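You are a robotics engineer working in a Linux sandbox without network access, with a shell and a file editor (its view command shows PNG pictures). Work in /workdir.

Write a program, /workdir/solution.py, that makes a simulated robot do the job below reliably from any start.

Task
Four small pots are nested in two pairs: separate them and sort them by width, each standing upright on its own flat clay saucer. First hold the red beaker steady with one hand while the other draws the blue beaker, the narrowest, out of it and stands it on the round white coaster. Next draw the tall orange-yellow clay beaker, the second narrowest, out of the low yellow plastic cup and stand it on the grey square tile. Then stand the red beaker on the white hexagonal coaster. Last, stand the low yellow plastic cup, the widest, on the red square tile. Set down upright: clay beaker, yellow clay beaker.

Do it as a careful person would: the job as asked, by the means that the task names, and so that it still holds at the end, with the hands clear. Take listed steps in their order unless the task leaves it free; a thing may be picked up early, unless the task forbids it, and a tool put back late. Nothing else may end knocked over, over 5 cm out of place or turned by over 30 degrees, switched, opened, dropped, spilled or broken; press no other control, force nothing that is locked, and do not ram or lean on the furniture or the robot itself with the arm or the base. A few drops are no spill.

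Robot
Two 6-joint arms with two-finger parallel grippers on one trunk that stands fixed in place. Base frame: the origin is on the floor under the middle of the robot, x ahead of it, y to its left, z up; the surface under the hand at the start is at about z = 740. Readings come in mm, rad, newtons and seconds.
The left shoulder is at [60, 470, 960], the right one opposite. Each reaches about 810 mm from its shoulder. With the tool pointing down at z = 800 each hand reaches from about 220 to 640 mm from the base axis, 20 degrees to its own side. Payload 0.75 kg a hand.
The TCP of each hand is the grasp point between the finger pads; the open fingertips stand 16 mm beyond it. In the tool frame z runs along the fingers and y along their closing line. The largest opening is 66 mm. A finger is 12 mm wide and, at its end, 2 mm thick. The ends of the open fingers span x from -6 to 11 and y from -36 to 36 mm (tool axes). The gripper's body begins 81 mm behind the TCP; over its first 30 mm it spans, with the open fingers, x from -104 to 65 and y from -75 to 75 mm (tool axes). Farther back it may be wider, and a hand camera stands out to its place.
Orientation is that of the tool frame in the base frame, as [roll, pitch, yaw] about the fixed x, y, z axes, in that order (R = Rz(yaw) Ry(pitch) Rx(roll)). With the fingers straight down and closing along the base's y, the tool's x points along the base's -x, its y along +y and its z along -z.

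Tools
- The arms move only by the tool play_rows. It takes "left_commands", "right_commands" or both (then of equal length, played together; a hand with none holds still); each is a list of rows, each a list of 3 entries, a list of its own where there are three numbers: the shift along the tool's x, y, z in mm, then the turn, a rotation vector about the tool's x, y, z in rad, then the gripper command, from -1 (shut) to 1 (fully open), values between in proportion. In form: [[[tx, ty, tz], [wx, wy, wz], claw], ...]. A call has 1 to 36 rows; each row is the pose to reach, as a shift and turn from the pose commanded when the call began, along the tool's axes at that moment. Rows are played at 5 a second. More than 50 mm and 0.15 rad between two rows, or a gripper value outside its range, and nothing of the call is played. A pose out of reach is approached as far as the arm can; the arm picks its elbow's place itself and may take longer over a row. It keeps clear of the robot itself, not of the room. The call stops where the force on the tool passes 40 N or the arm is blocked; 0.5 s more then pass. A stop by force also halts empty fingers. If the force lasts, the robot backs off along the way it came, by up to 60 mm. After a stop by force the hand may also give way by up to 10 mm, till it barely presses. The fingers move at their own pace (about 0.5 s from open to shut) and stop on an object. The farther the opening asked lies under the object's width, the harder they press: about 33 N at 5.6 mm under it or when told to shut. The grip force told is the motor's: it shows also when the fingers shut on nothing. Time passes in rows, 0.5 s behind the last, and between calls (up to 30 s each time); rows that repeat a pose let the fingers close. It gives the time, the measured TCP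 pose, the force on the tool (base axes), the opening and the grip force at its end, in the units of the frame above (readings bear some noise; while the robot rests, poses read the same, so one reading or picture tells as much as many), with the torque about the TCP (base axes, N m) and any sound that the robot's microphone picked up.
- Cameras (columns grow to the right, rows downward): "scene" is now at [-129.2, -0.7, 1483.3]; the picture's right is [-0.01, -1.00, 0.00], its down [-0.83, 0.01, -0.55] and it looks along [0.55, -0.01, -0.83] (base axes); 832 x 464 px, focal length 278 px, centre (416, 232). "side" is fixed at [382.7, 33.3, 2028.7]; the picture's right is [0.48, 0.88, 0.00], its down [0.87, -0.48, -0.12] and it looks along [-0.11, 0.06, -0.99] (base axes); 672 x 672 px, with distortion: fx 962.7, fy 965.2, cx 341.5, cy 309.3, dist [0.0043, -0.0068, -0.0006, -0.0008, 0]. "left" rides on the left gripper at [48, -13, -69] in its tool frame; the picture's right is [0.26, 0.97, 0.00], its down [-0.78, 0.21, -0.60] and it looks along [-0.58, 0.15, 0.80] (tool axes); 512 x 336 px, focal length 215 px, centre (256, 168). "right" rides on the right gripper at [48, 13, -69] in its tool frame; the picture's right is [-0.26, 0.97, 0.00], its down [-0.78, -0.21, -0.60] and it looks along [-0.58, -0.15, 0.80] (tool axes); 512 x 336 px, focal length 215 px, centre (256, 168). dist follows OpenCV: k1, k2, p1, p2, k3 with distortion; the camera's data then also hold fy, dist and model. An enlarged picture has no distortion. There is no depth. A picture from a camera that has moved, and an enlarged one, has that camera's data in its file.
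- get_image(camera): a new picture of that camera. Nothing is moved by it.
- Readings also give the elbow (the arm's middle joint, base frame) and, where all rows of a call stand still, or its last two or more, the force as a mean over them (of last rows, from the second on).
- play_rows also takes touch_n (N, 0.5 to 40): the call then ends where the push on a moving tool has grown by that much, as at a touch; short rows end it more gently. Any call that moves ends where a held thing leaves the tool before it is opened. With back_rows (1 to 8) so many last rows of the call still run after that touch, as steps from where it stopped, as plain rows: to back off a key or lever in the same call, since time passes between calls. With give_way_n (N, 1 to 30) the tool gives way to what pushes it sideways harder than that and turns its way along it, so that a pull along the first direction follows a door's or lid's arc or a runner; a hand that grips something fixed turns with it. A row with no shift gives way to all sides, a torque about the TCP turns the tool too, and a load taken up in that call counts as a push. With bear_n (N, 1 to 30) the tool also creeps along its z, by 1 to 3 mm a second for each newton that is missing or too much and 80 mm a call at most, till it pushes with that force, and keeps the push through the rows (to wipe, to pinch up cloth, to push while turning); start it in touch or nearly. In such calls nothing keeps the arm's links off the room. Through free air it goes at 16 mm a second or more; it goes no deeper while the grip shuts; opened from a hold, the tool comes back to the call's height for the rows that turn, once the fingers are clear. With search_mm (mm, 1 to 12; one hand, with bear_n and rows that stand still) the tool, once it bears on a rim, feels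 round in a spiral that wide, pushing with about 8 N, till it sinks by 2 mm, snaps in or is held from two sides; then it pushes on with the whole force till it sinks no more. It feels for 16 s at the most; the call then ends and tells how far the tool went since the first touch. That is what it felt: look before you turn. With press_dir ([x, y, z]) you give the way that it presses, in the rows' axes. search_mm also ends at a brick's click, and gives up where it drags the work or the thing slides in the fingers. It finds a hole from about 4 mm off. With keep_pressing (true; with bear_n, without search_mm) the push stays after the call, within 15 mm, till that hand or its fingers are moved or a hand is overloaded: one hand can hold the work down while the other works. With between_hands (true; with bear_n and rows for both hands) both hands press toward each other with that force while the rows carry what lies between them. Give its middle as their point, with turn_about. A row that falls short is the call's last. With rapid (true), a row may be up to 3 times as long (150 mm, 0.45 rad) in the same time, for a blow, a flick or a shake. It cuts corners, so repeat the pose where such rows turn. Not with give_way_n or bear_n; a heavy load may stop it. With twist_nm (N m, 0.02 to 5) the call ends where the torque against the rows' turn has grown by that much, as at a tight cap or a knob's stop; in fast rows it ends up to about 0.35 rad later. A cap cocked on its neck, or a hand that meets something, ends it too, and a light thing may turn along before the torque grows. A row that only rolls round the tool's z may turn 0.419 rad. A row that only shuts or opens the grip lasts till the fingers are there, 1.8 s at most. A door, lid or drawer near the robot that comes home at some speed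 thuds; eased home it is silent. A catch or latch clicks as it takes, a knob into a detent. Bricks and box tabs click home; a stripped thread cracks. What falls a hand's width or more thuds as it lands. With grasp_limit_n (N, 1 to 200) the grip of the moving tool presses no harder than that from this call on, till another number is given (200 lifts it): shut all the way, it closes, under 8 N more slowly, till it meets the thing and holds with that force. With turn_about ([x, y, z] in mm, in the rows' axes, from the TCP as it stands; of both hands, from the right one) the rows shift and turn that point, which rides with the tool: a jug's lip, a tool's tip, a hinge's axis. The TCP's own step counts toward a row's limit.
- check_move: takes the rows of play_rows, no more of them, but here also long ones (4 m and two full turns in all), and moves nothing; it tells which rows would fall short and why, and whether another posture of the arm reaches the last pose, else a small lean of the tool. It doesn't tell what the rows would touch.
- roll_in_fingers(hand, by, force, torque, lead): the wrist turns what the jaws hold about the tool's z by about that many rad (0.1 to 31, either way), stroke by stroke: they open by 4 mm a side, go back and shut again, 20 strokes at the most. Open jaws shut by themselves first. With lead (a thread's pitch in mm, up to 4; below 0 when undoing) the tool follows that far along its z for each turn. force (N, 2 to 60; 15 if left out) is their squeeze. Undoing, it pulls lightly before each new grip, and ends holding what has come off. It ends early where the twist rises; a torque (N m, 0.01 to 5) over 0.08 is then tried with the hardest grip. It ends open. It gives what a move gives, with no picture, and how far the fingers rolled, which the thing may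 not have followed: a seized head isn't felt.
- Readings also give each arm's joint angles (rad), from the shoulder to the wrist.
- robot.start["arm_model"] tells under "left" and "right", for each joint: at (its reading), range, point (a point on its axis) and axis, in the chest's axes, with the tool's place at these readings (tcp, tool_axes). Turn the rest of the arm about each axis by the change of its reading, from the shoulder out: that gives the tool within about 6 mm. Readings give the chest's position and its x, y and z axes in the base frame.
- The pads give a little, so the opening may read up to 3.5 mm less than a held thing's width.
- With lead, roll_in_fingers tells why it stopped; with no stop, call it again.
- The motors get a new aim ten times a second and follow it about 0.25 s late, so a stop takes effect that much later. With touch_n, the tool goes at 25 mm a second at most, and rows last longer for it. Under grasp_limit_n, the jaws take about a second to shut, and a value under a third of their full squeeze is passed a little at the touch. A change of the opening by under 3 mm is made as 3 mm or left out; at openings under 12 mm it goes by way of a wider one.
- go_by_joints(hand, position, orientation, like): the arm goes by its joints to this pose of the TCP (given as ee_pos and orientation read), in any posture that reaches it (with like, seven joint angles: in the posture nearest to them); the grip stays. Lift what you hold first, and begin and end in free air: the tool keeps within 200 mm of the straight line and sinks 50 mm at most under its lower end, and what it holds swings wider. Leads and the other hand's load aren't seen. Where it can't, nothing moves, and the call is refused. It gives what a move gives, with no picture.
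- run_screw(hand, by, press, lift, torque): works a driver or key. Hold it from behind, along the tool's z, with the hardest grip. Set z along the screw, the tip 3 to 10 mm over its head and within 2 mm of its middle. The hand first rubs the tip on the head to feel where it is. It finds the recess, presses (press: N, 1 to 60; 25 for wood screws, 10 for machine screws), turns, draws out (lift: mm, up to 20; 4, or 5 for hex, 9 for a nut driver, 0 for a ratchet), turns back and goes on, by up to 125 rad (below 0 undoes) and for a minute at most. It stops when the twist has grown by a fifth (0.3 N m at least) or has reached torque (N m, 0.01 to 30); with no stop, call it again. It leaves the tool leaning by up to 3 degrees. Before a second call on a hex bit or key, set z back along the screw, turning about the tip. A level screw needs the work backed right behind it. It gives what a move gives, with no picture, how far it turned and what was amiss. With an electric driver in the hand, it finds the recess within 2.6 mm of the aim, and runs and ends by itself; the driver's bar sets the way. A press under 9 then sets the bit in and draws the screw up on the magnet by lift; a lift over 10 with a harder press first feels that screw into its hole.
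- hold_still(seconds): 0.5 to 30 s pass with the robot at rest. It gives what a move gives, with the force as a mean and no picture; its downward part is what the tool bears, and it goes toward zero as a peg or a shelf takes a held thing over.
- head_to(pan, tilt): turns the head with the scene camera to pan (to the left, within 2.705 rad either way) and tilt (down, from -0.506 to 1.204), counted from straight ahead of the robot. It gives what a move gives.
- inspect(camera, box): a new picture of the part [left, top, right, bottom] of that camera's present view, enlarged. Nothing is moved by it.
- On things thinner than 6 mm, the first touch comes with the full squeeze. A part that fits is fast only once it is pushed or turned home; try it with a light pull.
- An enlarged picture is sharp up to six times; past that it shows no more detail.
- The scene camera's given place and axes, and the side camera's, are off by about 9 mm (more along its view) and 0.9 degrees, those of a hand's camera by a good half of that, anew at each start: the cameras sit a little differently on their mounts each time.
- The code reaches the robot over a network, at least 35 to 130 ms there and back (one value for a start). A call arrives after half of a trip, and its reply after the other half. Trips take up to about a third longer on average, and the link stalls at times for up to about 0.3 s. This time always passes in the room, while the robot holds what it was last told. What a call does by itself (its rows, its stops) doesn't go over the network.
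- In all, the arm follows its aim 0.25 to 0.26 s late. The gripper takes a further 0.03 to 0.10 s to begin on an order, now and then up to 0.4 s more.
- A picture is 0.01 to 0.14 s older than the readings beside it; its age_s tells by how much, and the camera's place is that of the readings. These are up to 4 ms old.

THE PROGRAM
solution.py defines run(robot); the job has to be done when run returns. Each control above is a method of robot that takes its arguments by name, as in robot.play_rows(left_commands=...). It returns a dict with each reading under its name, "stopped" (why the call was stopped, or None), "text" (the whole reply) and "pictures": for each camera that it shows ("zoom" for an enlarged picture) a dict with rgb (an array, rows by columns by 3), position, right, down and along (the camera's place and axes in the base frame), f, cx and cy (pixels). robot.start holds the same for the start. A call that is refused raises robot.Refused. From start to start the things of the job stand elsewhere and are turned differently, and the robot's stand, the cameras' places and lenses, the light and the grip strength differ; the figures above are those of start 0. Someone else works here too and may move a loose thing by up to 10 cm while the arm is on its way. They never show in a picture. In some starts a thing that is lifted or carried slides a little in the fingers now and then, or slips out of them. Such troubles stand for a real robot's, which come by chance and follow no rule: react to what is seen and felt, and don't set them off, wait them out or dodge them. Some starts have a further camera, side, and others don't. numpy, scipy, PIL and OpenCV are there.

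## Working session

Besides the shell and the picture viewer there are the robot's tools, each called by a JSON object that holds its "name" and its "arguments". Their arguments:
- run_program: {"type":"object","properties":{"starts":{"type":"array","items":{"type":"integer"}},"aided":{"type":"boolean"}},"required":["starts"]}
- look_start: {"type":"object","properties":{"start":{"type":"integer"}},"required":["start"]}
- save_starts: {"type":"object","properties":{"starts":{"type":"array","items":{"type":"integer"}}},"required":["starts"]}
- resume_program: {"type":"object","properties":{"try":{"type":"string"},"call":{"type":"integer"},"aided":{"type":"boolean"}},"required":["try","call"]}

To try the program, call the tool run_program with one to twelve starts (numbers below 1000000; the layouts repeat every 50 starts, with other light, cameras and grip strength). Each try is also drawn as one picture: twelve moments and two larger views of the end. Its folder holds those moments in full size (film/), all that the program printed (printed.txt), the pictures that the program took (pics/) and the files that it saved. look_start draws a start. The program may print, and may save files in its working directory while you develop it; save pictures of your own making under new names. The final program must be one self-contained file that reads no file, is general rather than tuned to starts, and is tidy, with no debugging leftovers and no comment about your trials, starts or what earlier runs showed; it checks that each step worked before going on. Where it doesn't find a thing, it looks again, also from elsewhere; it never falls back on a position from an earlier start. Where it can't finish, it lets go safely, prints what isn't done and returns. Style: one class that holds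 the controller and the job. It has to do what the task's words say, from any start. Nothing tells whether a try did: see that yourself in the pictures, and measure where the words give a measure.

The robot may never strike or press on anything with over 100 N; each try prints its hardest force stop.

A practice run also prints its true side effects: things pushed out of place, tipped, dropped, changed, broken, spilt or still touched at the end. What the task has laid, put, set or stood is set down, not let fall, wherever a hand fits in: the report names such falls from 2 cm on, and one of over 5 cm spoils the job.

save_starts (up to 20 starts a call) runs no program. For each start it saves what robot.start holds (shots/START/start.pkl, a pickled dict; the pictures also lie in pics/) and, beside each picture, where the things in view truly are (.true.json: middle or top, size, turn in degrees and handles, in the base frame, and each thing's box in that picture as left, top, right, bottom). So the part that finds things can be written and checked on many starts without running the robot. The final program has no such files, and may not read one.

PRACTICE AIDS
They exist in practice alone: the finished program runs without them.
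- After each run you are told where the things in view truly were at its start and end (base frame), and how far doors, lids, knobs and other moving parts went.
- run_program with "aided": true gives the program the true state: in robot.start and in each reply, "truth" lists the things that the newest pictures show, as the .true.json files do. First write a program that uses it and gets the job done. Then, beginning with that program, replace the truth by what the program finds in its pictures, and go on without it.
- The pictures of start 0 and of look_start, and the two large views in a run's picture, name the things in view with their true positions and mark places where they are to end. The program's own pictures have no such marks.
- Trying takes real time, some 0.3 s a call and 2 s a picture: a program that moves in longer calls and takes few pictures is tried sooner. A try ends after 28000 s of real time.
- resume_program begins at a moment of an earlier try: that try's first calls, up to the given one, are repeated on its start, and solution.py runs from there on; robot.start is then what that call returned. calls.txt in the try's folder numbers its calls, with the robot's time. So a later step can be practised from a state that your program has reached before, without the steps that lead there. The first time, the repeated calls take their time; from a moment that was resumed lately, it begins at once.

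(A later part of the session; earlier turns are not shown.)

{"name": "run_program", "arguments": {"starts": [36,33,51,52,53,57,58,61,63,71,72,87], "aided": true}}

```text
start 36: the program ran to its end; ended at 424 s after 286 calls; force stops 0; side effects: none; picture: runs/014_start36/film.png
truly, at the start (base frame, mm): red clay beaker middle [319.0, 90.0, 767.0], turned -90.0 degrees; blue clay beaker middle [320.0, 90.0, 781.0], turned -90.0 degrees; round clay coaster middle [337.0, 232.0, 743.0], turned -22.0 degrees; yellow clay beaker middle [320.0, -110.0, 775.0], turned -90.0 degrees; damp clay tile middle [310.0, -218.0, 743.0], turned 175.0 degrees; hexagonal clay coaster middle [435.0, -20.0, 743.0], turned -8.0 degrees; yellow slip cup middle [320.0, -110.0, 756.0], turned -90.0 degrees; red clay ornament middle [303.0, -19.0, 743.0], turned 82.0 degrees; dry clay vase middle [555.0, -70.0, 780.0], turned -90.0 degrees; wheel speed dial middle [595.0, 230.0, 794.0], turned to 0.0 degrees (shut 0.0, open 120.0); ware board middle [595.0, 5.0, 744.0], turned -90.0 degrees; damp clay cup middle [640.0, 85.0, 774.0], turned -90.0 degrees; lump of soft clay middle [570.0, -315.0, 766.0]; damp clay bowl middle [642.0, 0.0, 762.0], turned -90.0 degrees; wheel head middle [700.0, 230.0, 838.0], turned to 0.0 degrees (shut 0.0, open 180.0); kitchen scale tare button middle [534.0, 385.0, 759.0], slid to -0.0 (shut 0.0, open 2.0)
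truly, at the end (base frame, mm): red clay beaker middle [432.0, -19.0, 773.0], turned -133.0 degrees; blue clay beaker middle [337.0, 232.0, 782.0], turned -108.0 degrees; round clay coaster middle [337.0, 232.0, 743.0], turned -22.0 degrees; yellow clay beaker middle [310.0, -217.0, 778.0], turned -88.0 degrees; damp clay tile middle [310.0, -218.0, 743.0], turned 175.0 degrees; hexagonal clay coaster middle [435.0, -20.0, 743.0], turned -8.0 degrees; yellow slip cup middle [304.0, -22.0, 763.0], turned -107.0 degrees; red clay ornament middle [303.0, -19.0, 743.0], turned 82.0 degrees; kitchen scale tare button middle [534.0, 385.0, 759.0], slid to -0.0 (shut 0.0, open 2.0); lump of soft clay middle [570.0, -315.0, 766.0]; canvas board middle [595.0, -320.0, 746.0], turned -90.0 degrees; kitchen scale middle [620.0, 440.0, 749.0], turned -90.0 degrees; wheel speed dial middle [595.0, 230.0, 794.0], turned to 0.0 degrees (shut 0.0, open 120.0); clay roller middle [655.0, -320.0, 765.0], turned -90.0 degrees; sanding sponge middle [593.0, -677.0, 753.0]
truly, parts that move: wheel speed dial turns from 0 (shut) to 120 (open) degrees: 0 at the start, 0 to 0 on the way, 0 at the end; wheel head turns from 0 (shut) to 180 (open) degrees: 0 at the start, 0 to 0 on the way, 0 at the end; kitchen scale tare button slides from 0 (shut) to 2 (open) mm: -0 at the start, -0 to -0 on the way, -0 at the end; top drawer slides from 0 (shut) to 304 (open) mm: 0 at the start, 0 to 0 on the way, 0 at the end
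opped: stopped in row 7 (right hand): the held thing left the tool; the commanded pose is now the measured one

start 33: the program ran to its end; ended at 312 s after 220 calls; force stops 0; side effects: none; picture: runs/014_start33/film.png
truly, at the start (base frame, mm): red clay beaker middle [319.0, 140.0, 767.0], turned -90.0 degrees; blue clay beaker middle [320.0, 139.0, 781.0], turned -90.0 degrees; round clay coaster middle [485.0, 242.0, 743.0], turned -53.0 degrees; yellow clay beaker middle [320.0, -60.0, 775.0], turned -90.0 degrees; damp clay tile middle [449.0, -263.0, 743.0], turned -124.0 degrees; hexagonal clay coaster middle [448.0, 82.0, 743.0], turned 86.0 degrees; yellow slip cup middle [320.0, -60.0, 756.0], turned -90.0 degrees; red clay ornament middle [379.0, -148.0, 743.0], turned 131.0 degrees; lump of soft clay middle [570.0, -266.0, 766.0]; canvas board middle [595.0, -270.0, 746.0], turned -90.0 degrees; dry clay vase middle [555.0, -20.0, 780.0], turned -90.0 degrees; clay roller middle [655.0, -270.0, 765.0], turned -90.0 degrees; unpainted clay star middle [648.0, -26.0, 752.0], turned -90.0 degrees; ware board middle [595.0, 55.0, 744.0], turned -90.0 degrees; damp clay bowl middle [642.0, 50.0, 762.0], turned -90.0 degrees; wheel speed dial middle [595.0, 280.0, 794.0], turned to 0.0 degrees (shut 0.0, open 120.0)
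truly, at the end (base frame, mm): red clay beaker middle [445.0, 83.0, 773.0], turned -100.0 degrees; blue clay beaker middle [483.0, 240.0, 782.0], turned -69.0 degrees; round clay coaster middle [485.0, 242.0, 743.0], turned -53.0 degrees; yellow clay beaker middle [453.0, -262.0, 778.0], turned -120.0 degrees; damp clay tile middle [449.0, -263.0, 743.0], turned -124.0 degrees; hexagonal clay coaster middle [448.0, 82.0, 743.0], turned 86.0 degrees; yellow slip cup middle [380.0, -147.0, 763.0], turned -90.0 degrees; red clay ornament middle [379.0, -148.0, 743.0], turned 131.0 degrees; kitchen scale tare button middle [534.0, 435.0, 759.0], slid to -0.0 (shut 0.0, open 2.0); wheel speed dial middle [595.0, 280.0, 794.0], turned to 0.0 degrees (shut 0.0, open 120.0); lump of soft clay middle [570.0, -266.0, 766.0]; kitchen scale middle [620.0, 490.0, 749.0], turned -90.0 degrees; canvas board middle [595.0, -270.0, 746.0], turned -90.0 degrees; sanding sponge middle [592.0, -628.0, 753.0]; wheel head middle [700.0, 280.0, 838.0], turned to 0.0 degrees (shut 0.0, open 180.0); mini pottery wheel middle [670.0, 280.0, 787.0], turned -90.0 degrees
truly, parts that move: wheel speed dial turns from 0 (shut) to 120 (open) degrees: 0 at the start, 0 to 0 on the way, 0 at the end; kitchen scale tare button slides from 0 (shut) to 2 (open) mm: -0 at the start, -0 to -0 on the way, -0 at the end; wheel head turns from 0 (shut) to 180 (open) degrees: 0 at the start, 0 to 0 on the way, 0 at the end; top drawer slides from 0 (shut) to 304 (open) mm: 0 at the start, 0 to 0 on the way, 0 at the end

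start 51: the program ran to its end; ended at 337 s after 235 calls; force stops 0; side effects: none; picture: runs/014_start51/film.png
truly, at the start (base frame, mm): red clay beaker middle [369.0, 190.0, 767.0], turned -90.0 degrees; blue clay beaker middle [370.0, 190.0, 781.0], turned -90.0 degrees; round clay coaster middle [519.0, 280.0, 743.0], turned -113.0 degrees; yellow clay beaker middle [370.0, -10.0, 775.0], turned -90.0 degrees; damp clay tile middle [450.0, -170.0, 743.0], turned -152.0 degrees; hexagonal clay coaster middle [412.0, 82.0, 743.0], turned -76.0 degrees; yellow slip cup middle [370.0, -10.0, 756.0], turned -90.0 degrees; red clay ornament middle [516.0, 30.0, 743.0], turned 48.0 degrees; dry clay vase middle [605.0, 30.0, 780.0], turned -90.0 degrees; lump of soft clay middle [620.0, -215.0, 766.0]; canvas board middle [645.0, -220.0, 746.0], turned -90.0 degrees; ware board middle [645.0, 105.0, 744.0], turned -90.0 degrees; unpainted clay star middle [698.0, 24.0, 752.0], turned -90.0 degrees; damp clay bowl middle [692.0, 100.0, 762.0], turned -90.0 degrees
truly, at the end (base frame, mm): red clay beaker middle [412.0, 84.0, 773.0], turned -100.0 degrees; blue clay beaker middle [521.0, 278.0, 782.0], turned -8.0 degrees; round clay coaster middle [519.0, 280.0, 743.0], turned -113.0 degrees; yellow clay beaker middle [452.0, -168.0, 778.0], turned -113.0 degrees; damp clay tile middle [450.0, -170.0, 743.0], turned -152.0 degrees; hexagonal clay coaster middle [412.0, 82.0, 743.0], turned -76.0 degrees; yellow slip cup middle [520.0, 33.0, 763.0], turned -139.0 degrees; red clay ornament middle [516.0, 30.0, 743.0], turned 48.0 degrees; kitchen scale tare button middle [584.0, 485.0, 759.0], slid to -0.0 (shut 0.0, open 2.0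); wheel speed dial middle [645.0, 330.0, 794.0], turned to 0.0 degrees (shut 0.0, open 120.0); sanding sponge middle [643.0, -577.0, 753.0]; lump of soft clay middle [620.0, -215.0, 766.0]; kitchen scale middle [670.0, 540.0, 749.0], turned -90.0 degrees; canvas board middle [645.0, -220.0, 746.0], turned -90.0 degrees
truly, parts that move: wheel speed dial turns from 0 (shut) to 120 (open) degrees: 0 at the start, 0 to 0 on the way, 0 at the end; kitchen scale tare button slides from 0 (shut) to 2 (open) mm: -0 at the start, -0 to -0 on the way, -0 at the end; wheel head turns from 0 (shut) to 180 (open) degrees: 0 at the start, 0 to 0 on the way, 0 at the end; top drawer slides from 0 (shut) to 304 (open) mm: 0 at the start, 0 to 0 on the way, 0 at the end

start 52: the program ran to its end; ended at 305 s after 216 calls; force stops 0; side effects: none; picture: runs/014_start52/film.png
truly, at the start (base frame, mm): red clay beaker middle [369.0, 90.0, 767.0], turned -90.0 degrees; blue clay beaker middle [370.0, 89.0, 781.0], turned -90.0 degrees; round clay coaster middle [447.0, 228.0, 743.0], turned 39.0 degrees; yellow clay beaker middle [370.0, -110.0, 775.0], turned -90.0 degrees; damp clay tile middle [380.0, -214.0, 743.0], turned 159.0 degrees; hexagonal clay coaster middle [455.0, 36.0, 743.0], turned 69.0 degrees; yellow slip cup middle [370.0, -110.0, 756.0], turned -90.0 degrees; red clay ornament middle [506.0, -105.0, 743.0], turned -171.0 degrees; dry clay vase middle [605.0, -70.0, 780.0], turned -90.0 degrees; lump of soft clay middle [620.0, -316.0, 766.0]; canvas board middle [645.0, -320.0, 746.0], turned -90.0 degrees; wheel speed dial middle [645.0, 230.0, 794.0], turned to 0.0 degrees (shut 0.0, open 120.0)
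truly, at the end (base frame, mm): red clay beaker middle [452.0, 38.0, 773.0], turned -70.0 degrees; blue clay beaker middle [447.0, 228.0, 782.0], turned -101.0 degrees; round clay coaster middle [447.0, 228.0, 743.0], turned 39.0 degrees; yellow clay beaker middle [380.0, -213.0, 778.0], turned -101.0 degrees; damp clay tile middle [380.0, -214.0, 743.0], turned 159.0 degrees; hexagonal clay coaster middle [455.0, 36.0, 743.0], turned 69.0 degrees; yellow slip cup middle [507.0, -106.0, 763.0], turned -81.0 degrees; red clay ornament middle [506.0, -105.0, 743.0], turned -171.0 degrees; kitchen scale tare button middle [584.0, 385.0, 759.0], slid to -0.0 (shut 0.0, open 2.0); lump of soft clay middle [620.0, -316.0, 766.0]; kitchen scale middle [670.0, 440.0, 749.0], turned -90.0 degrees; canvas board middle [645.0, -320.0, 746.0], turned -90.0 degrees; wheel speed dial middle [645.0, 230.0, 794.0], turned to 0.0 degrees (shut 0.0, open 120.0)
truly, parts that move: wheel speed dial turns from 0 (shut) to 120 (open) degrees: 0 at the start, 0 to 0 on the way, 0 at the end; kitchen scale tare button slides from 0 (shut) to 2 (open) mm: -0 at the start, -0 to -0 on the way, -0 at the end; wheel head turns from 0 (shut) to 180 (open) degrees: 0 at the start, 0 to 0 on the way, 0 at the end; top drawer slides from 0 (shut) to 304 (open) mm: 0 at the start, 0 to 0 on the way, 0 at the end

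start 53: the program ran to its end; ended at 370 s after 261 calls; force stops 0; side effects: none; picture: runs/014_start53/film.png
truly, at the start (base frame, mm): red clay beaker middle [319.0, 140.0, 767.0], turned -90.0 degrees; blue clay beaker middle [320.0, 139.0, 781.0], turned -90.0 degrees; round clay coaster middle [431.0, 159.0, 743.0], turned -73.0 degrees; yellow clay beaker middle [320.0, -60.0, 775.0], turned -90.0 degrees; damp clay tile middle [438.0, -262.0, 743.0], turned -132.0 degrees; hexagonal clay coaster middle [462.0, 56.0, 743.0], turned -95.0 degrees; yellow slip cup middle [320.0, -60.0, 756.0], turned -90.0 degrees; red clay ornament middle [342.0, 60.0, 743.0], turned 174.0 degrees; wheel speed dial middle [595.0, 280.0, 794.0], turned to 0.0 degrees (shut 0.0, open 120.0); dry clay vase middle [555.0, -20.0, 780.0], turned -90.0 degrees; lump of soft clay middle [570.0, -266.0, 766.0]; damp clay cup middle [640.0, 135.0, 774.0], turned -90.0 degrees; ware board middle [595.0, 55.0, 744.0], turned -90.0 degrees; wheel head middle [700.0, 280.0, 838.0], turned to 0.0 degrees (shut 0.0, open 180.0); kitchen scale tare button middle [534.0, 435.0, 759.0], slid to -0.0 (shut 0.0, open 2.0); canvas board middle [595.0, -270.0, 746.0], turned -90.0 degrees
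truly, at the end (base frame, mm): red clay beaker middle [460.0, 56.0, 773.0], turned -95.0 degrees; blue clay beaker middle [431.0, 158.0, 782.0], turned -69.0 degrees; round clay coaster middle [431.0, 159.0, 743.0], turned -73.0 degrees; yellow clay beaker middle [436.0, -262.0, 778.0], turned -103.0 degrees; damp clay tile middle [438.0, -262.0, 743.0], turned -132.0 degrees; hexagonal clay coaster middle [462.0, 56.0, 743.0], turned -95.0 degrees; yellow slip cup middle [343.0, 61.0, 763.0], turned -103.0 degrees; red clay ornament middle [342.0, 60.0, 743.0], turned 174.0 degrees; kitchen scale tare button middle [534.0, 435.0, 759.0], slid to -0.0 (shut 0.0, open 2.0); wheel speed dial middle [595.0, 280.0, 794.0], turned to 0.0 degrees (shut 0.0, open 120.0); lump of soft clay middle [570.0, -266.0, 766.0]; kitchen scale middle [620.0, 490.0, 749.0], turned -90.0 degrees; canvas board middle [595.0, -270.0, 746.0], turned -90.0 degrees; sanding sponge middle [592.0, -628.0, 753.0]; clay roller middle [655.0, -270.0, 765.0], turned -90.0 degrees; wheel head middle [700.0, 280.0, 838.0], turned to 0.0 degrees (shut 0.0, open 180.0)
truly, parts that move: wheel speed dial turns from 0 (shut) to 120 (open) degrees: 0 at the start, 0 to 0 on the way, 0 at the end; wheel head turns from 0 (shut) to 180 (open) degrees: 0 at the start, 0 to 0 on the way, 0 at the end; kitchen scale tare button slides from 0 (shut) to 2 (open) mm: -0 at the start, -0 to -0 on the way, -0 at the end; top drawer slides from 0 (shut) to 304 (open) mm: 0 at the start, 0 to 0 on the way, 0 at the end
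opped: stopped in row 8 (right hand): the held thing left the tool; the commanded pose is now the measured one

start 57: the program ran to its end; ended at 356 s after 251 calls; force stops 0; side effects: none; picture: runs/014_start57/film.png
truly, at the start (base frame, mm): red clay beaker middle [369.0, 90.0, 767.0], turned -90.0 degrees; blue clay beaker middle [370.0, 90.0, 781.0], turned -90.0 degrees; round clay coaster middle [517.0, 265.0, 743.0], turned -157.0 degrees; yellow clay beaker middle [370.0, -110.0, 775.0], turned -90.0 degrees; damp clay tile middle [542.0, -158.0, 743.0], turned -168.0 degrees; hexagonal clay coaster middle [377.0, -16.0, 743.0], turned 175.0 degrees; yellow slip cup middle [370.0, -110.0, 756.0], turned -90.0 degrees; red clay ornament middle [479.0, 60.0, 743.0], turned -78.0 degrees; dry clay vase middle [605.0, -70.0, 780.0], turned -90.0 degrees; ware board middle [645.0, 5.0, 744.0], turned -90.0 degrees; lump of soft clay middle [620.0, -315.0, 766.0]; unpainted clay star middle [698.0, -76.0, 752.0], turned -90.0 degrees; damp clay bowl middle [692.0, 0.0, 762.0], turned -90.0 degrees; wheel speed dial middle [645.0, 230.0, 794.0], turned to 0.0 degrees (shut 0.0, open 120.0)
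truly, at the end (base frame, mm): red clay beaker middle [380.0, -15.0, 773.0], turned -90.0 degrees; blue clay beaker middle [520.0, 265.0, 782.0], turned -85.0 degrees; round clay coaster middle [517.0, 265.0, 743.0], turned -157.0 degrees; yellow clay beaker middle [541.0, -157.0, 778.0], turned -89.0 degrees; damp clay tile middle [542.0, -158.0, 743.0], turned -168.0 degrees; hexagonal clay coaster middle [377.0, -16.0, 743.0], turned 175.0 degrees; yellow slip cup middle [478.0, 59.0, 763.0], turned -110.0 degrees; red clay ornament middle [479.0, 60.0, 743.0], turned -78.0 degrees; kitchen scale tare button middle [584.0, 385.0, 759.0], slid to -0.0 (shut 0.0, open 2.0); lump of soft clay middle [620.0, -315.0, 766.0]; kitchen scale middle [670.0, 440.0, 749.0], turned -90.0 degrees; wheel speed dial middle [645.0, 230.0, 794.0], turned to 0.0 degrees (shut 0.0, open 120.0); canvas board middle [645.0, -320.0, 746.0], turned -90.0 degrees
truly, parts that move: wheel speed dial turns from 0 (shut) to 120 (open) degrees: 0 at the start, 0 to 0 on the way, 0 at the end; kitchen scale tare button slides from 0 (shut) to 2 (open) mm: -0 at the start, -0 to -0 on the way, -0 at the end; wheel head turns from 0 (shut) to 180 (open) degrees: 0 at the start, 0 to 0 on the way, 0 at the end; top drawer slides from 0 (shut) to 304 (open) mm: 0 at the start, 0 to 0 on the way, 0 at the end
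the red beaker is no longer where it was

start 58: the program ran to its end; ended at 333 s after 239 calls; force stops 0; side effects: none; picture: runs/014_start58/film.png
truly, at the start (base frame, mm): red clay beaker middle [369.0, 190.0, 767.0], turned -90.0 degrees; blue clay beaker middle [370.0, 189.0, 781.0], turned -90.0 degrees; round clay coaster middle [478.0, 382.0, 743.0], turned -108.0 degrees; yellow clay beaker middle [370.0, -10.0, 775.0], turned -90.0 degrees; damp clay tile middle [423.0, -192.0, 743.0], turned 69.0 degrees; hexagonal clay coaster middle [476.0, 284.0, 743.0], turned 172.0 degrees; yellow slip cup middle [370.0, -10.0, 756.0], turned -90.0 degrees; red clay ornament middle [431.0, 74.0, 743.0], turned 21.0 degrees; dry clay vase middle [605.0, 30.0, 780.0], turned -90.0 degrees; wheel speed dial middle [645.0, 330.0, 794.0], turned to 0.0 degrees (shut 0.0, open 120.0); kitchen scale tare button middle [584.0, 485.0, 759.0], slid to -0.0 (shut 0.0, open 2.0); wheel head middle [750.0, 330.0, 838.0], turned to 0.0 degrees (shut 0.0, open 180.0); damp clay cup middle [690.0, 185.0, 774.0], turned -90.0 degrees; lump of soft clay middle [620.0, -216.0, 766.0]; ware board middle [645.0, 105.0, 744.0], turned -90.0 degrees; mini pottery wheel middle [720.0, 330.0, 787.0], turned -90.0 degrees
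truly, at the end (base frame, mm): red clay beaker middle [475.0, 283.0, 773.0], turned -89.0 degrees; blue clay beaker middle [479.0, 381.0, 782.0], turned -11.0 degrees; round clay coaster middle [478.0, 382.0, 743.0], turned -108.0 degrees; yellow clay beaker middle [424.0, -191.0, 778.0], turned -120.0 degrees; damp clay tile middle [423.0, -192.0, 743.0], turned 69.0 degrees; hexagonal clay coaster middle [476.0, 284.0, 743.0], turned 172.0 degrees; yellow slip cup middle [433.0, 72.0, 763.0], turned -80.0 degrees; red clay ornament middle [431.0, 74.0, 743.0], turned 21.0 degrees; kitchen scale tare button middle [584.0, 485.0, 759.0], slid to -0.0 (shut 0.0, open 2.0); wheel speed dial middle [645.0, 330.0, 794.0], turned to 0.0 degrees (shut 0.0, open 120.0); sanding sponge middle [642.0, -578.0, 753.0]; kitchen scale middle [670.0, 540.0, 749.0], turned -90.0 degrees; lump of soft clay middle [620.0, -216.0, 766.0]
truly, parts that move: wheel speed dial turns from 0 (shut) to 120 (open) degrees: 0 at the start, 0 to 0 on the way, 0 at the end; kitchen scale tare button slides from 0 (shut) to 2 (open) mm: -0 at the start, -0 to -0 on the way, -0 at the end; wheel head turns from 0 (shut) to 180 (open) degrees: 0 at the start, 0 to 0 on the way, 0 at the end; top drawer slides from 0 (shut) to 304 (open) mm: 0 at the start, 0 to 0 on the way, 0 at the end

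start 61: the program ran to its end; ended at 334 s after 238 calls; force stops 0; side effects: none; picture: runs/014_start61/film.png
truly, at the start (base frame, mm): red clay beaker middle [319.0, 140.0, 767.0], turned -90.0 degrees; blue clay beaker middle [320.0, 139.0, 781.0], turned -90.0 degrees; round clay coaster middle [354.0, 241.0, 743.0], turned 175.0 degrees; yellow clay beaker middle [320.0, -60.0, 775.0], turned -90.0 degrees; damp clay tile middle [345.0, -234.0, 743.0], turned 73.0 degrees; hexagonal clay coaster middle [449.0, 41.0, 743.0], turned -97.0 degrees; yellow slip cup middle [320.0, -60.0, 756.0], turned -90.0 degrees; red clay ornament middle [441.0, -58.0, 743.0], turned 94.0 degrees; dry clay vase middle [555.0, -20.0, 780.0], turned -90.0 degrees; wheel speed dial middle [595.0, 280.0, 794.0], turned to 0.0 degrees (shut 0.0, open 120.0); lump of soft clay middle [570.0, -266.0, 766.0]; ware board middle [595.0, 55.0, 744.0], turned -90.0 degrees; damp clay cup middle [640.0, 135.0, 774.0], turned -90.0 degrees; damp clay bowl middle [642.0, 50.0, 762.0], turned -90.0 degrees; canvas board middle [595.0, -270.0, 746.0], turned -90.0 degrees; unpainted clay star middle [648.0, -26.0, 752.0], turned -90.0 degrees
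truly, at the end (base frame, mm): red clay beaker middle [447.0, 40.0, 773.0], turned -100.0 degrees; blue clay beaker middle [354.0, 241.0, 782.0], turned -111.0 degrees; round clay coaster middle [354.0, 241.0, 743.0], turned 175.0 degrees; yellow clay beaker middle [344.0, -234.0, 778.0], turned -101.0 degrees; damp clay tile middle [345.0, -234.0, 743.0], turned 73.0 degrees; hexagonal clay coaster middle [449.0, 41.0, 743.0], turned -97.0 degrees; yellow slip cup middle [443.0, -57.0, 763.0], turned -82.0 degrees; red clay ornament middle [441.0, -58.0, 743.0], turned 94.0 degrees; kitchen scale tare button middle [534.0, 435.0, 759.0], slid to -0.0 (shut 0.0, open 2.0); wheel speed dial middle [595.0, 280.0, 794.0], turned to 0.0 degrees (shut 0.0, open 120.0); lump of soft clay middle [570.0, -266.0, 766.0]; kitchen scale middle [620.0, 490.0, 749.0], turned -90.0 degrees; canvas board middle [595.0, -270.0, 746.0], turned -90.0 degrees; sanding sponge middle [592.0, -628.0, 753.0]; wheel head middle [700.0, 280.0, 838.0], turned to 0.0 degrees (shut 0.0, open 180.0); clay roller middle [655.0, -270.0, 765.0], turned -90.0 degrees
truly, parts that move: wheel speed dial turns from 0 (shut) to 120 (open) degrees: 0 at the start, 0 to 0 on the way, 0 at the end; kitchen scale tare button slides from 0 (shut) to 2 (open) mm: -0 at the start, -0 to -0 on the way, -0 at the end; wheel head turns from 0 (shut) to 180 (open) degrees: 0 at the start, 0 to 0 on the way, 0 at the end; top drawer slides from 0 (shut) to 304 (open) mm: 0 at the start, 0 to 0 on the way, 0 at the end

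start 63: the program ran to its end; ended at 337 s after 239 calls; force stops 0; side effects: none; picture: runs/014_start63/film.png
truly, at the start (base frame, mm): red clay beaker middle [369.0, 190.0, 767.0], turned -90.0 degrees; blue clay beaker middle [370.0, 189.0, 781.0], turned -90.0 degrees; round clay coaster middle [541.0, 376.0, 743.0], turned 84.0 degrees; yellow clay beaker middle [370.0, -10.0, 775.0], turned -90.0 degrees; damp clay tile middle [367.0, -164.0, 743.0], turned -69.0 degrees; hexagonal clay coaster middle [514.0, 137.0, 743.0], turned -94.0 degrees; yellow slip cup middle [370.0, -10.0, 756.0], turned -90.0 degrees; red clay ornament middle [462.0, 10.0, 743.0], turned -159.0 degrees; dry clay vase middle [605.0, 30.0, 780.0], turned -90.0 degrees; lump of soft clay middle [620.0, -216.0, 766.0]; ware board middle [645.0, 105.0, 744.0], turned -90.0 degrees; wheel speed dial middle [645.0, 330.0, 794.0], turned to 0.0 degrees (shut 0.0, open 120.0); canvas board middle [645.0, -220.0, 746.0], turned -90.0 degrees; unpainted clay star middle [698.0, 24.0, 752.0], turned -90.0 degrees; damp clay bowl middle [692.0, 100.0, 762.0], turned -90.0 degrees; damp clay cup middle [690.0, 185.0, 774.0], turned -90.0 degrees
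truly, at the end (base frame, mm): red clay beaker middle [512.0, 137.0, 773.0], turned -94.0 degrees; blue clay beaker middle [540.0, 375.0, 782.0], turned -11.0 degrees; round clay coaster middle [541.0, 376.0, 743.0], turned 84.0 degrees; yellow clay beaker middle [367.0, -161.0, 778.0], turned -101.0 degrees; damp clay tile middle [367.0, -164.0, 743.0], turned -69.0 degrees; hexagonal clay coaster middle [514.0, 137.0, 743.0], turned -94.0 degrees; yellow slip cup middle [464.0, 10.0, 763.0], turned -117.0 degrees; red clay ornament middle [462.0, 10.0, 743.0], turned -159.0 degrees; kitchen scale tare button middle [584.0, 485.0, 759.0], slid to -0.0 (shut 0.0, open 2.0); wheel speed dial middle [645.0, 330.0, 794.0], turned to 0.0 degrees (shut 0.0, open 120.0); sanding sponge middle [642.0, -578.0, 753.0]; lump of soft clay middle [620.0, -216.0, 766.0]; kitchen scale middle [670.0, 540.0, 749.0], turned -90.0 degrees
truly, parts that move: wheel speed dial turns from 0 (shut) to 120 (open) degrees: 0 at the start, 0 to 0 on the way, 0 at the end; kitchen scale tare button slides from 0 (shut) to 2 (open) mm: -0 at the start, -0 to -0 on the way, -0 at the end; wheel head turns from 0 (shut) to 180 (open) degrees: 0 at the start, 0 to 0 on the way, 0 at the end; top drawer slides from 0 (shut) to 304 (open) mm: 0 at the start, 0 to 0 on the way, 0 at the end

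start 71: the program ran to its end; ended at 408 s after 289 calls; force stops 0; side effects: none; picture: runs/014_start71/film.png
truly, at the start (base frame, mm): red clay beaker middle [269.0, 140.0, 767.0], turned -90.0 degrees; blue clay beaker middle [270.0, 140.0, 781.0], turned -90.0 degrees; round clay coaster middle [336.0, 325.0, 743.0], turned -158.0 degrees; yellow clay beaker middle [270.0, -60.0, 775.0], turned -90.0 degrees; damp clay tile middle [395.0, -104.0, 743.0], turned -8.0 degrees; hexagonal clay coaster middle [398.0, 202.0, 743.0], turned -39.0 degrees; yellow slip cup middle [270.0, -60.0, 756.0], turned -90.0 degrees; red clay ornament middle [416.0, -8.0, 743.0], turned 24.0 degrees; dry clay vase middle [505.0, -20.0, 780.0], turned -90.0 degrees; wheel speed dial middle [545.0, 280.0, 794.0], turned to 0.0 degrees (shut 0.0, open 120.0); ware board middle [545.0, 55.0, 744.0], turned -90.0 degrees; lump of soft clay middle [520.0, -265.0, 766.0]; unpainted clay star middle [598.0, -26.0, 752.0], turned -90.0 degrees; damp clay bowl middle [592.0, 50.0, 762.0], turned -90.0 degrees; canvas board middle [545.0, -270.0, 746.0], turned -90.0 degrees; wheel head middle [650.0, 280.0, 838.0], turned to 0.0 degrees (shut 0.0, open 180.0)
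truly, at the end (base frame, mm): red clay beaker middle [396.0, 203.0, 773.0], turned -90.0 degrees; blue clay beaker middle [336.0, 324.0, 782.0], turned -105.0 degrees; round clay coaster middle [336.0, 325.0, 743.0], turned -158.0 degrees; yellow clay beaker middle [394.0, -104.0, 778.0], turned -110.0 degrees; damp clay tile middle [395.0, -104.0, 743.0], turned -8.0 degrees; hexagonal clay coaster middle [398.0, 202.0, 743.0], turned -39.0 degrees; yellow slip cup middle [420.0, -11.0, 763.0], turned -8.0 degrees; red clay ornament middle [416.0, -8.0, 743.0], turned 24.0 degrees; kitchen scale tare button middle [484.0, 435.0, 759.0], slid to -0.0 (shut 0.0, open 2.0); wheel speed dial middle [545.0, 280.0, 794.0], turned to 0.0 degrees (shut 0.0, open 120.0); lump of soft clay middle [520.0, -265.0, 766.0]; kitchen scale middle [570.0, 490.0, 749.0], turned -90.0 degrees; canvas board middle [545.0, -270.0, 746.0], turned -90.0 degrees; sanding sponge middle [543.0, -627.0, 753.0]; wheel head middle [650.0, 280.0, 838.0], turned to 0.0 degrees (shut 0.0, open 180.0); mini pottery wheel middle [620.0, 280.0, 787.0], turned -90.0 degrees
truly, parts that move: wheel speed dial turns from 0 (shut) to 120 (open) degrees: 0 at the start, 0 to 0 on the way, 0 at the end; wheel head turns from 0 (shut) to 180 (open) degrees: 0 at the start, 0 to 0 on the way, 0 at the end; kitchen scale tare button slides from 0 (shut) to 2 (open) mm: -0 at the start, -0 to -0 on the way, -0 at the end; top drawer slides from 0 (shut) to 304 (open) mm: 0 at the start, 0 to 0 on the way, 0 at the end
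topped: stopped in row 9 (left hand): the held thing left the tool; the commanded pose is now the measured one
the red beaker is no longer where it was

start 72: the program ran to its end; ended at 351 s after 246 calls; force stops 0; side effects: none; picture: runs/014_start72/film.png
truly, at the start (base frame, mm): red clay beaker middle [269.0, 190.0, 767.0], turned -90.0 degrees; blue clay beaker middle [270.0, 189.0, 781.0], turned -90.0 degrees; round clay coaster middle [384.0, 282.0, 743.0], turned -58.0 degrees; yellow clay beaker middle [270.0, -10.0, 775.0], turned -90.0 degrees; damp clay tile middle [352.0, -130.0, 743.0], turned 177.0 degrees; hexagonal clay coaster middle [374.0, 128.0, 743.0], turned 29.0 degrees; yellow slip cup middle [270.0, -10.0, 756.0], turned -90.0 degrees; red clay ornament middle [384.0, 23.0, 743.0], turned 143.0 degrees; dry clay vase middle [505.0, 30.0, 780.0], turned -90.0 degrees; lump of soft clay middle [520.0, -216.0, 766.0]; wheel speed dial middle [545.0, 330.0, 794.0], turned to 0.0 degrees (shut 0.0, open 120.0); canvas board middle [545.0, -220.0, 746.0], turned -90.0 degrees; unpainted clay star middle [598.0, 24.0, 752.0], turned -90.0 degrees; ware board middle [545.0, 105.0, 744.0], turned -90.0 degrees; damp clay cup middle [590.0, 185.0, 774.0], turned -90.0 degrees; damp clay bowl middle [592.0, 100.0, 762.0], turned -90.0 degrees
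truly, at the end (base frame, mm): red clay beaker middle [374.0, 127.0, 773.0], turned -20.0 degrees; blue clay beaker middle [383.0, 282.0, 782.0], turned -70.0 degrees; round clay coaster middle [384.0, 282.0, 743.0], turned -58.0 degrees; yellow clay beaker middle [351.0, -130.0, 778.0], turned -141.0 degrees; damp clay tile middle [352.0, -130.0, 743.0], turned 177.0 degrees; hexagonal clay coaster middle [374.0, 128.0, 743.0], turned 29.0 degrees; yellow slip cup middle [385.0, 23.0, 763.0], turned -159.0 degrees; red clay ornament middle [384.0, 23.0, 743.0], turned 143.0 degrees; kitchen scale tare button middle [484.0, 485.0, 759.0], slid to -0.0 (shut 0.0, open 2.0); wheel speed dial middle [545.0, 330.0, 794.0], turned to 0.0 degrees (shut 0.0, open 120.0); kitchen scale middle [570.0, 540.0, 749.0], turned -90.0 degrees; sanding sponge middle [542.0, -578.0, 753.0]; wheel head middle [650.0, 330.0, 838.0], turned to 0.0 degrees (shut 0.0, open 180.0); lump of soft clay middle [520.0, -216.0, 766.0]; mini pottery wheel middle [620.0, 330.0, 787.0], turned -90.0 degrees; canvas board middle [545.0, -220.0, 746.0], turned -90.0 degrees
truly, parts that move: wheel speed dial turns from 0 (shut) to 120 (open) degrees: 0 at the start, 0 to 0 on the way, 0 at the end; wheel head turns from 0 (shut) to 180 (open) degrees: 0 at the start, 0 to 0 on the way, 0 at the end; kitchen scale tare button slides from 0 (shut) to 2 (open) mm: -0 at the start, -0 to -0 on the way, -0 at the end

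start 87: the program ran to its end; ended at 351 s after 243 calls; force stops 0; side effects: none; picture: runs/014_start87/film.png
truly, at the start (base frame, mm): red clay beaker middle [269.0, 140.0, 767.0], turned -90.0 degrees; blue clay beaker middle [270.0, 139.0, 781.0], turned -90.0 degrees; round clay coaster middle [420.0, 237.0, 743.0], turned 148.0 degrees; yellow clay beaker middle [270.0, -60.0, 775.0], turned -90.0 degrees; damp clay tile middle [329.0, -220.0, 743.0], turned -65.0 degrees; hexagonal clay coaster middle [359.0, 82.0, 743.0], turned -15.0 degrees; yellow slip cup middle [270.0, -60.0, 756.0], turned -90.0 degrees; red clay ornament middle [399.0, -18.0, 743.0], turned 155.0 degrees; wheel speed dial middle [545.0, 280.0, 794.0], turned to 0.0 degrees (shut 0.0, open 120.0); damp clay cup middle [590.0, 135.0, 774.0], turned -90.0 degrees; dry clay vase middle [505.0, -20.0, 780.0], turned -90.0 degrees; ware board middle [545.0, 55.0, 744.0], turned -90.0 degrees; wheel head middle [650.0, 280.0, 838.0], turned to 0.0 degrees (shut 0.0, open 180.0); mini pottery wheel middle [620.0, 280.0, 787.0], turned -90.0 degrees; damp clay bowl middle [592.0, 50.0, 762.0], turned -90.0 degrees; lump of soft clay middle [520.0, -266.0, 766.0]
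truly, at the end (base frame, mm): red clay beaker middle [358.0, 83.0, 773.0], turned -60.0 degrees; blue clay beaker middle [418.0, 236.0, 782.0], turned -59.0 degrees; round clay coaster middle [420.0, 237.0, 743.0], turned 148.0 degrees; yellow clay beaker middle [331.0, -218.0, 778.0], turned -101.0 degrees; damp clay tile middle [329.0, -220.0, 743.0], turned -65.0 degrees; hexagonal clay coaster middle [359.0, 82.0, 743.0], turned -15.0 degrees; yellow slip cup middle [400.0, -16.0, 763.0], turned -167.0 degrees; red clay ornament middle [399.0, -18.0, 743.0], turned 155.0 degrees; kitchen scale tare button middle [484.0, 435.0, 759.0], slid to -0.0 (shut 0.0, open 2.0); wheel speed dial middle [545.0, 280.0, 794.0], turned to 0.0 degrees (shut 0.0, open 120.0); lump of soft clay middle [520.0, -266.0, 766.0]; kitchen scale middle [570.0, 490.0, 749.0], turned -90.0 degrees; canvas board middle [545.0, -270.0, 746.0], turned -90.0 degrees; sanding sponge middle [542.0, -628.0, 753.0]; clay roller middle [605.0, -270.0, 765.0], turned -90.0 degrees; wheel head middle [650.0, 280.0, 838.0], turned to 0.0 degrees (shut 0.0, open 180.0)
truly, parts that move: wheel speed dial turns from 0 (shut) to 120 (open) degrees: 0 at the start, 0 to 0 on the way, 0 at the end; wheel head turns from 0 (shut) to 180 (open) degrees: 0 at the start, 0 to 0 on the way, 0 at the end; kitchen scale tare button slides from 0 (shut) to 2 (open) mm: -0 at the start, -0 to -0 on the way, -0 at the end; top drawer slides from 0 (shut) to 304 (open) mm: 0 at the start, 0 to 0 on the way, 0 at the end
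```

```bash
cd /workdir && wc -l sorter.py && python3 summ.py 014 | tail -60; cat mk.sh
```

```text
1325 sorter.py
014_start33 220 off 3 4 3 1 nomatch 4 sup [0.71 0.72] settle6 0
014_start36 286 off 0 1 3 3 nomatch 3 sup [0.68 0.71] settle6 4
      126:STOP stopped in row 7 (right hand): the held thing left the tool; the comma
      204:red tilt 11
      [126 206s] PRINT the right arm was stopped: stopped in row 7 (right hand): the held thing left the tool; the commanded p
014_start51 235 off 3 3 2 5 nomatch 3 sup [0.73 0.77] settle6 0
014_start52 216 off 0 1 4 1 nomatch 2 sup [0.71 0.73] settle6 0
014_start53 261 off 1 2 2 1 nomatch 3 sup [0.71 0.72] settle6 0
      127:STOP stopped in row 8 (right hand): the held thing left the tool; the comma
      127:orange tilt 28
      [127 195s] PRINT the right arm was stopped: stopped in row 8 (right hand): the held thing left the tool; the commanded p
014_start57 251 off 3 1 3 1 nomatch 5 sup [0.81 0.82] settle6 1
      144:red moved [79. 40.  0.]
      [147 222s] PRINT the red beaker is no longer where it was
014_start58 239 off 1 1 1 3 nomatch 0 sup [0.75 0.75] settle6 2
014_start61 238 off 0 1 2 2 nomatch 3 sup [0.66 0.68] settle6 1
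014_start63 239 off 1 3 2 2 nomatch 2 sup [0.67 0.75] settle6 3
014_start71 289 off 1 1 2 5 nomatch 8 sup [0.66 0.71] settle6 0
      75:STOP stopped in row 9 (left hand): the held thing left the tool; the comman
      198:red moved [45. 45.  0.]
      [75 126s] PRINT the left arm was stopped: stopped in row 9 (left hand): the held thing left the tool; the commanded pose
      [201 301s] PRINT the red beaker is no longer where it was
014_start72 246 off 1 1 1 1 nomatch 8 sup [0.72 0.76] settle6 0
014_start87 243 off 2 3 1 2 nomatch 6 sup [0.62 0.75] settle6 3
#!/bin/sh
cd /workdir; cat sorter.py devtail.py | sed "s/^FAULT = ''/FAULT = '$1'/" > solution.py; python3 -c "import solution; print('built', repr(solution.FAULT))"
```

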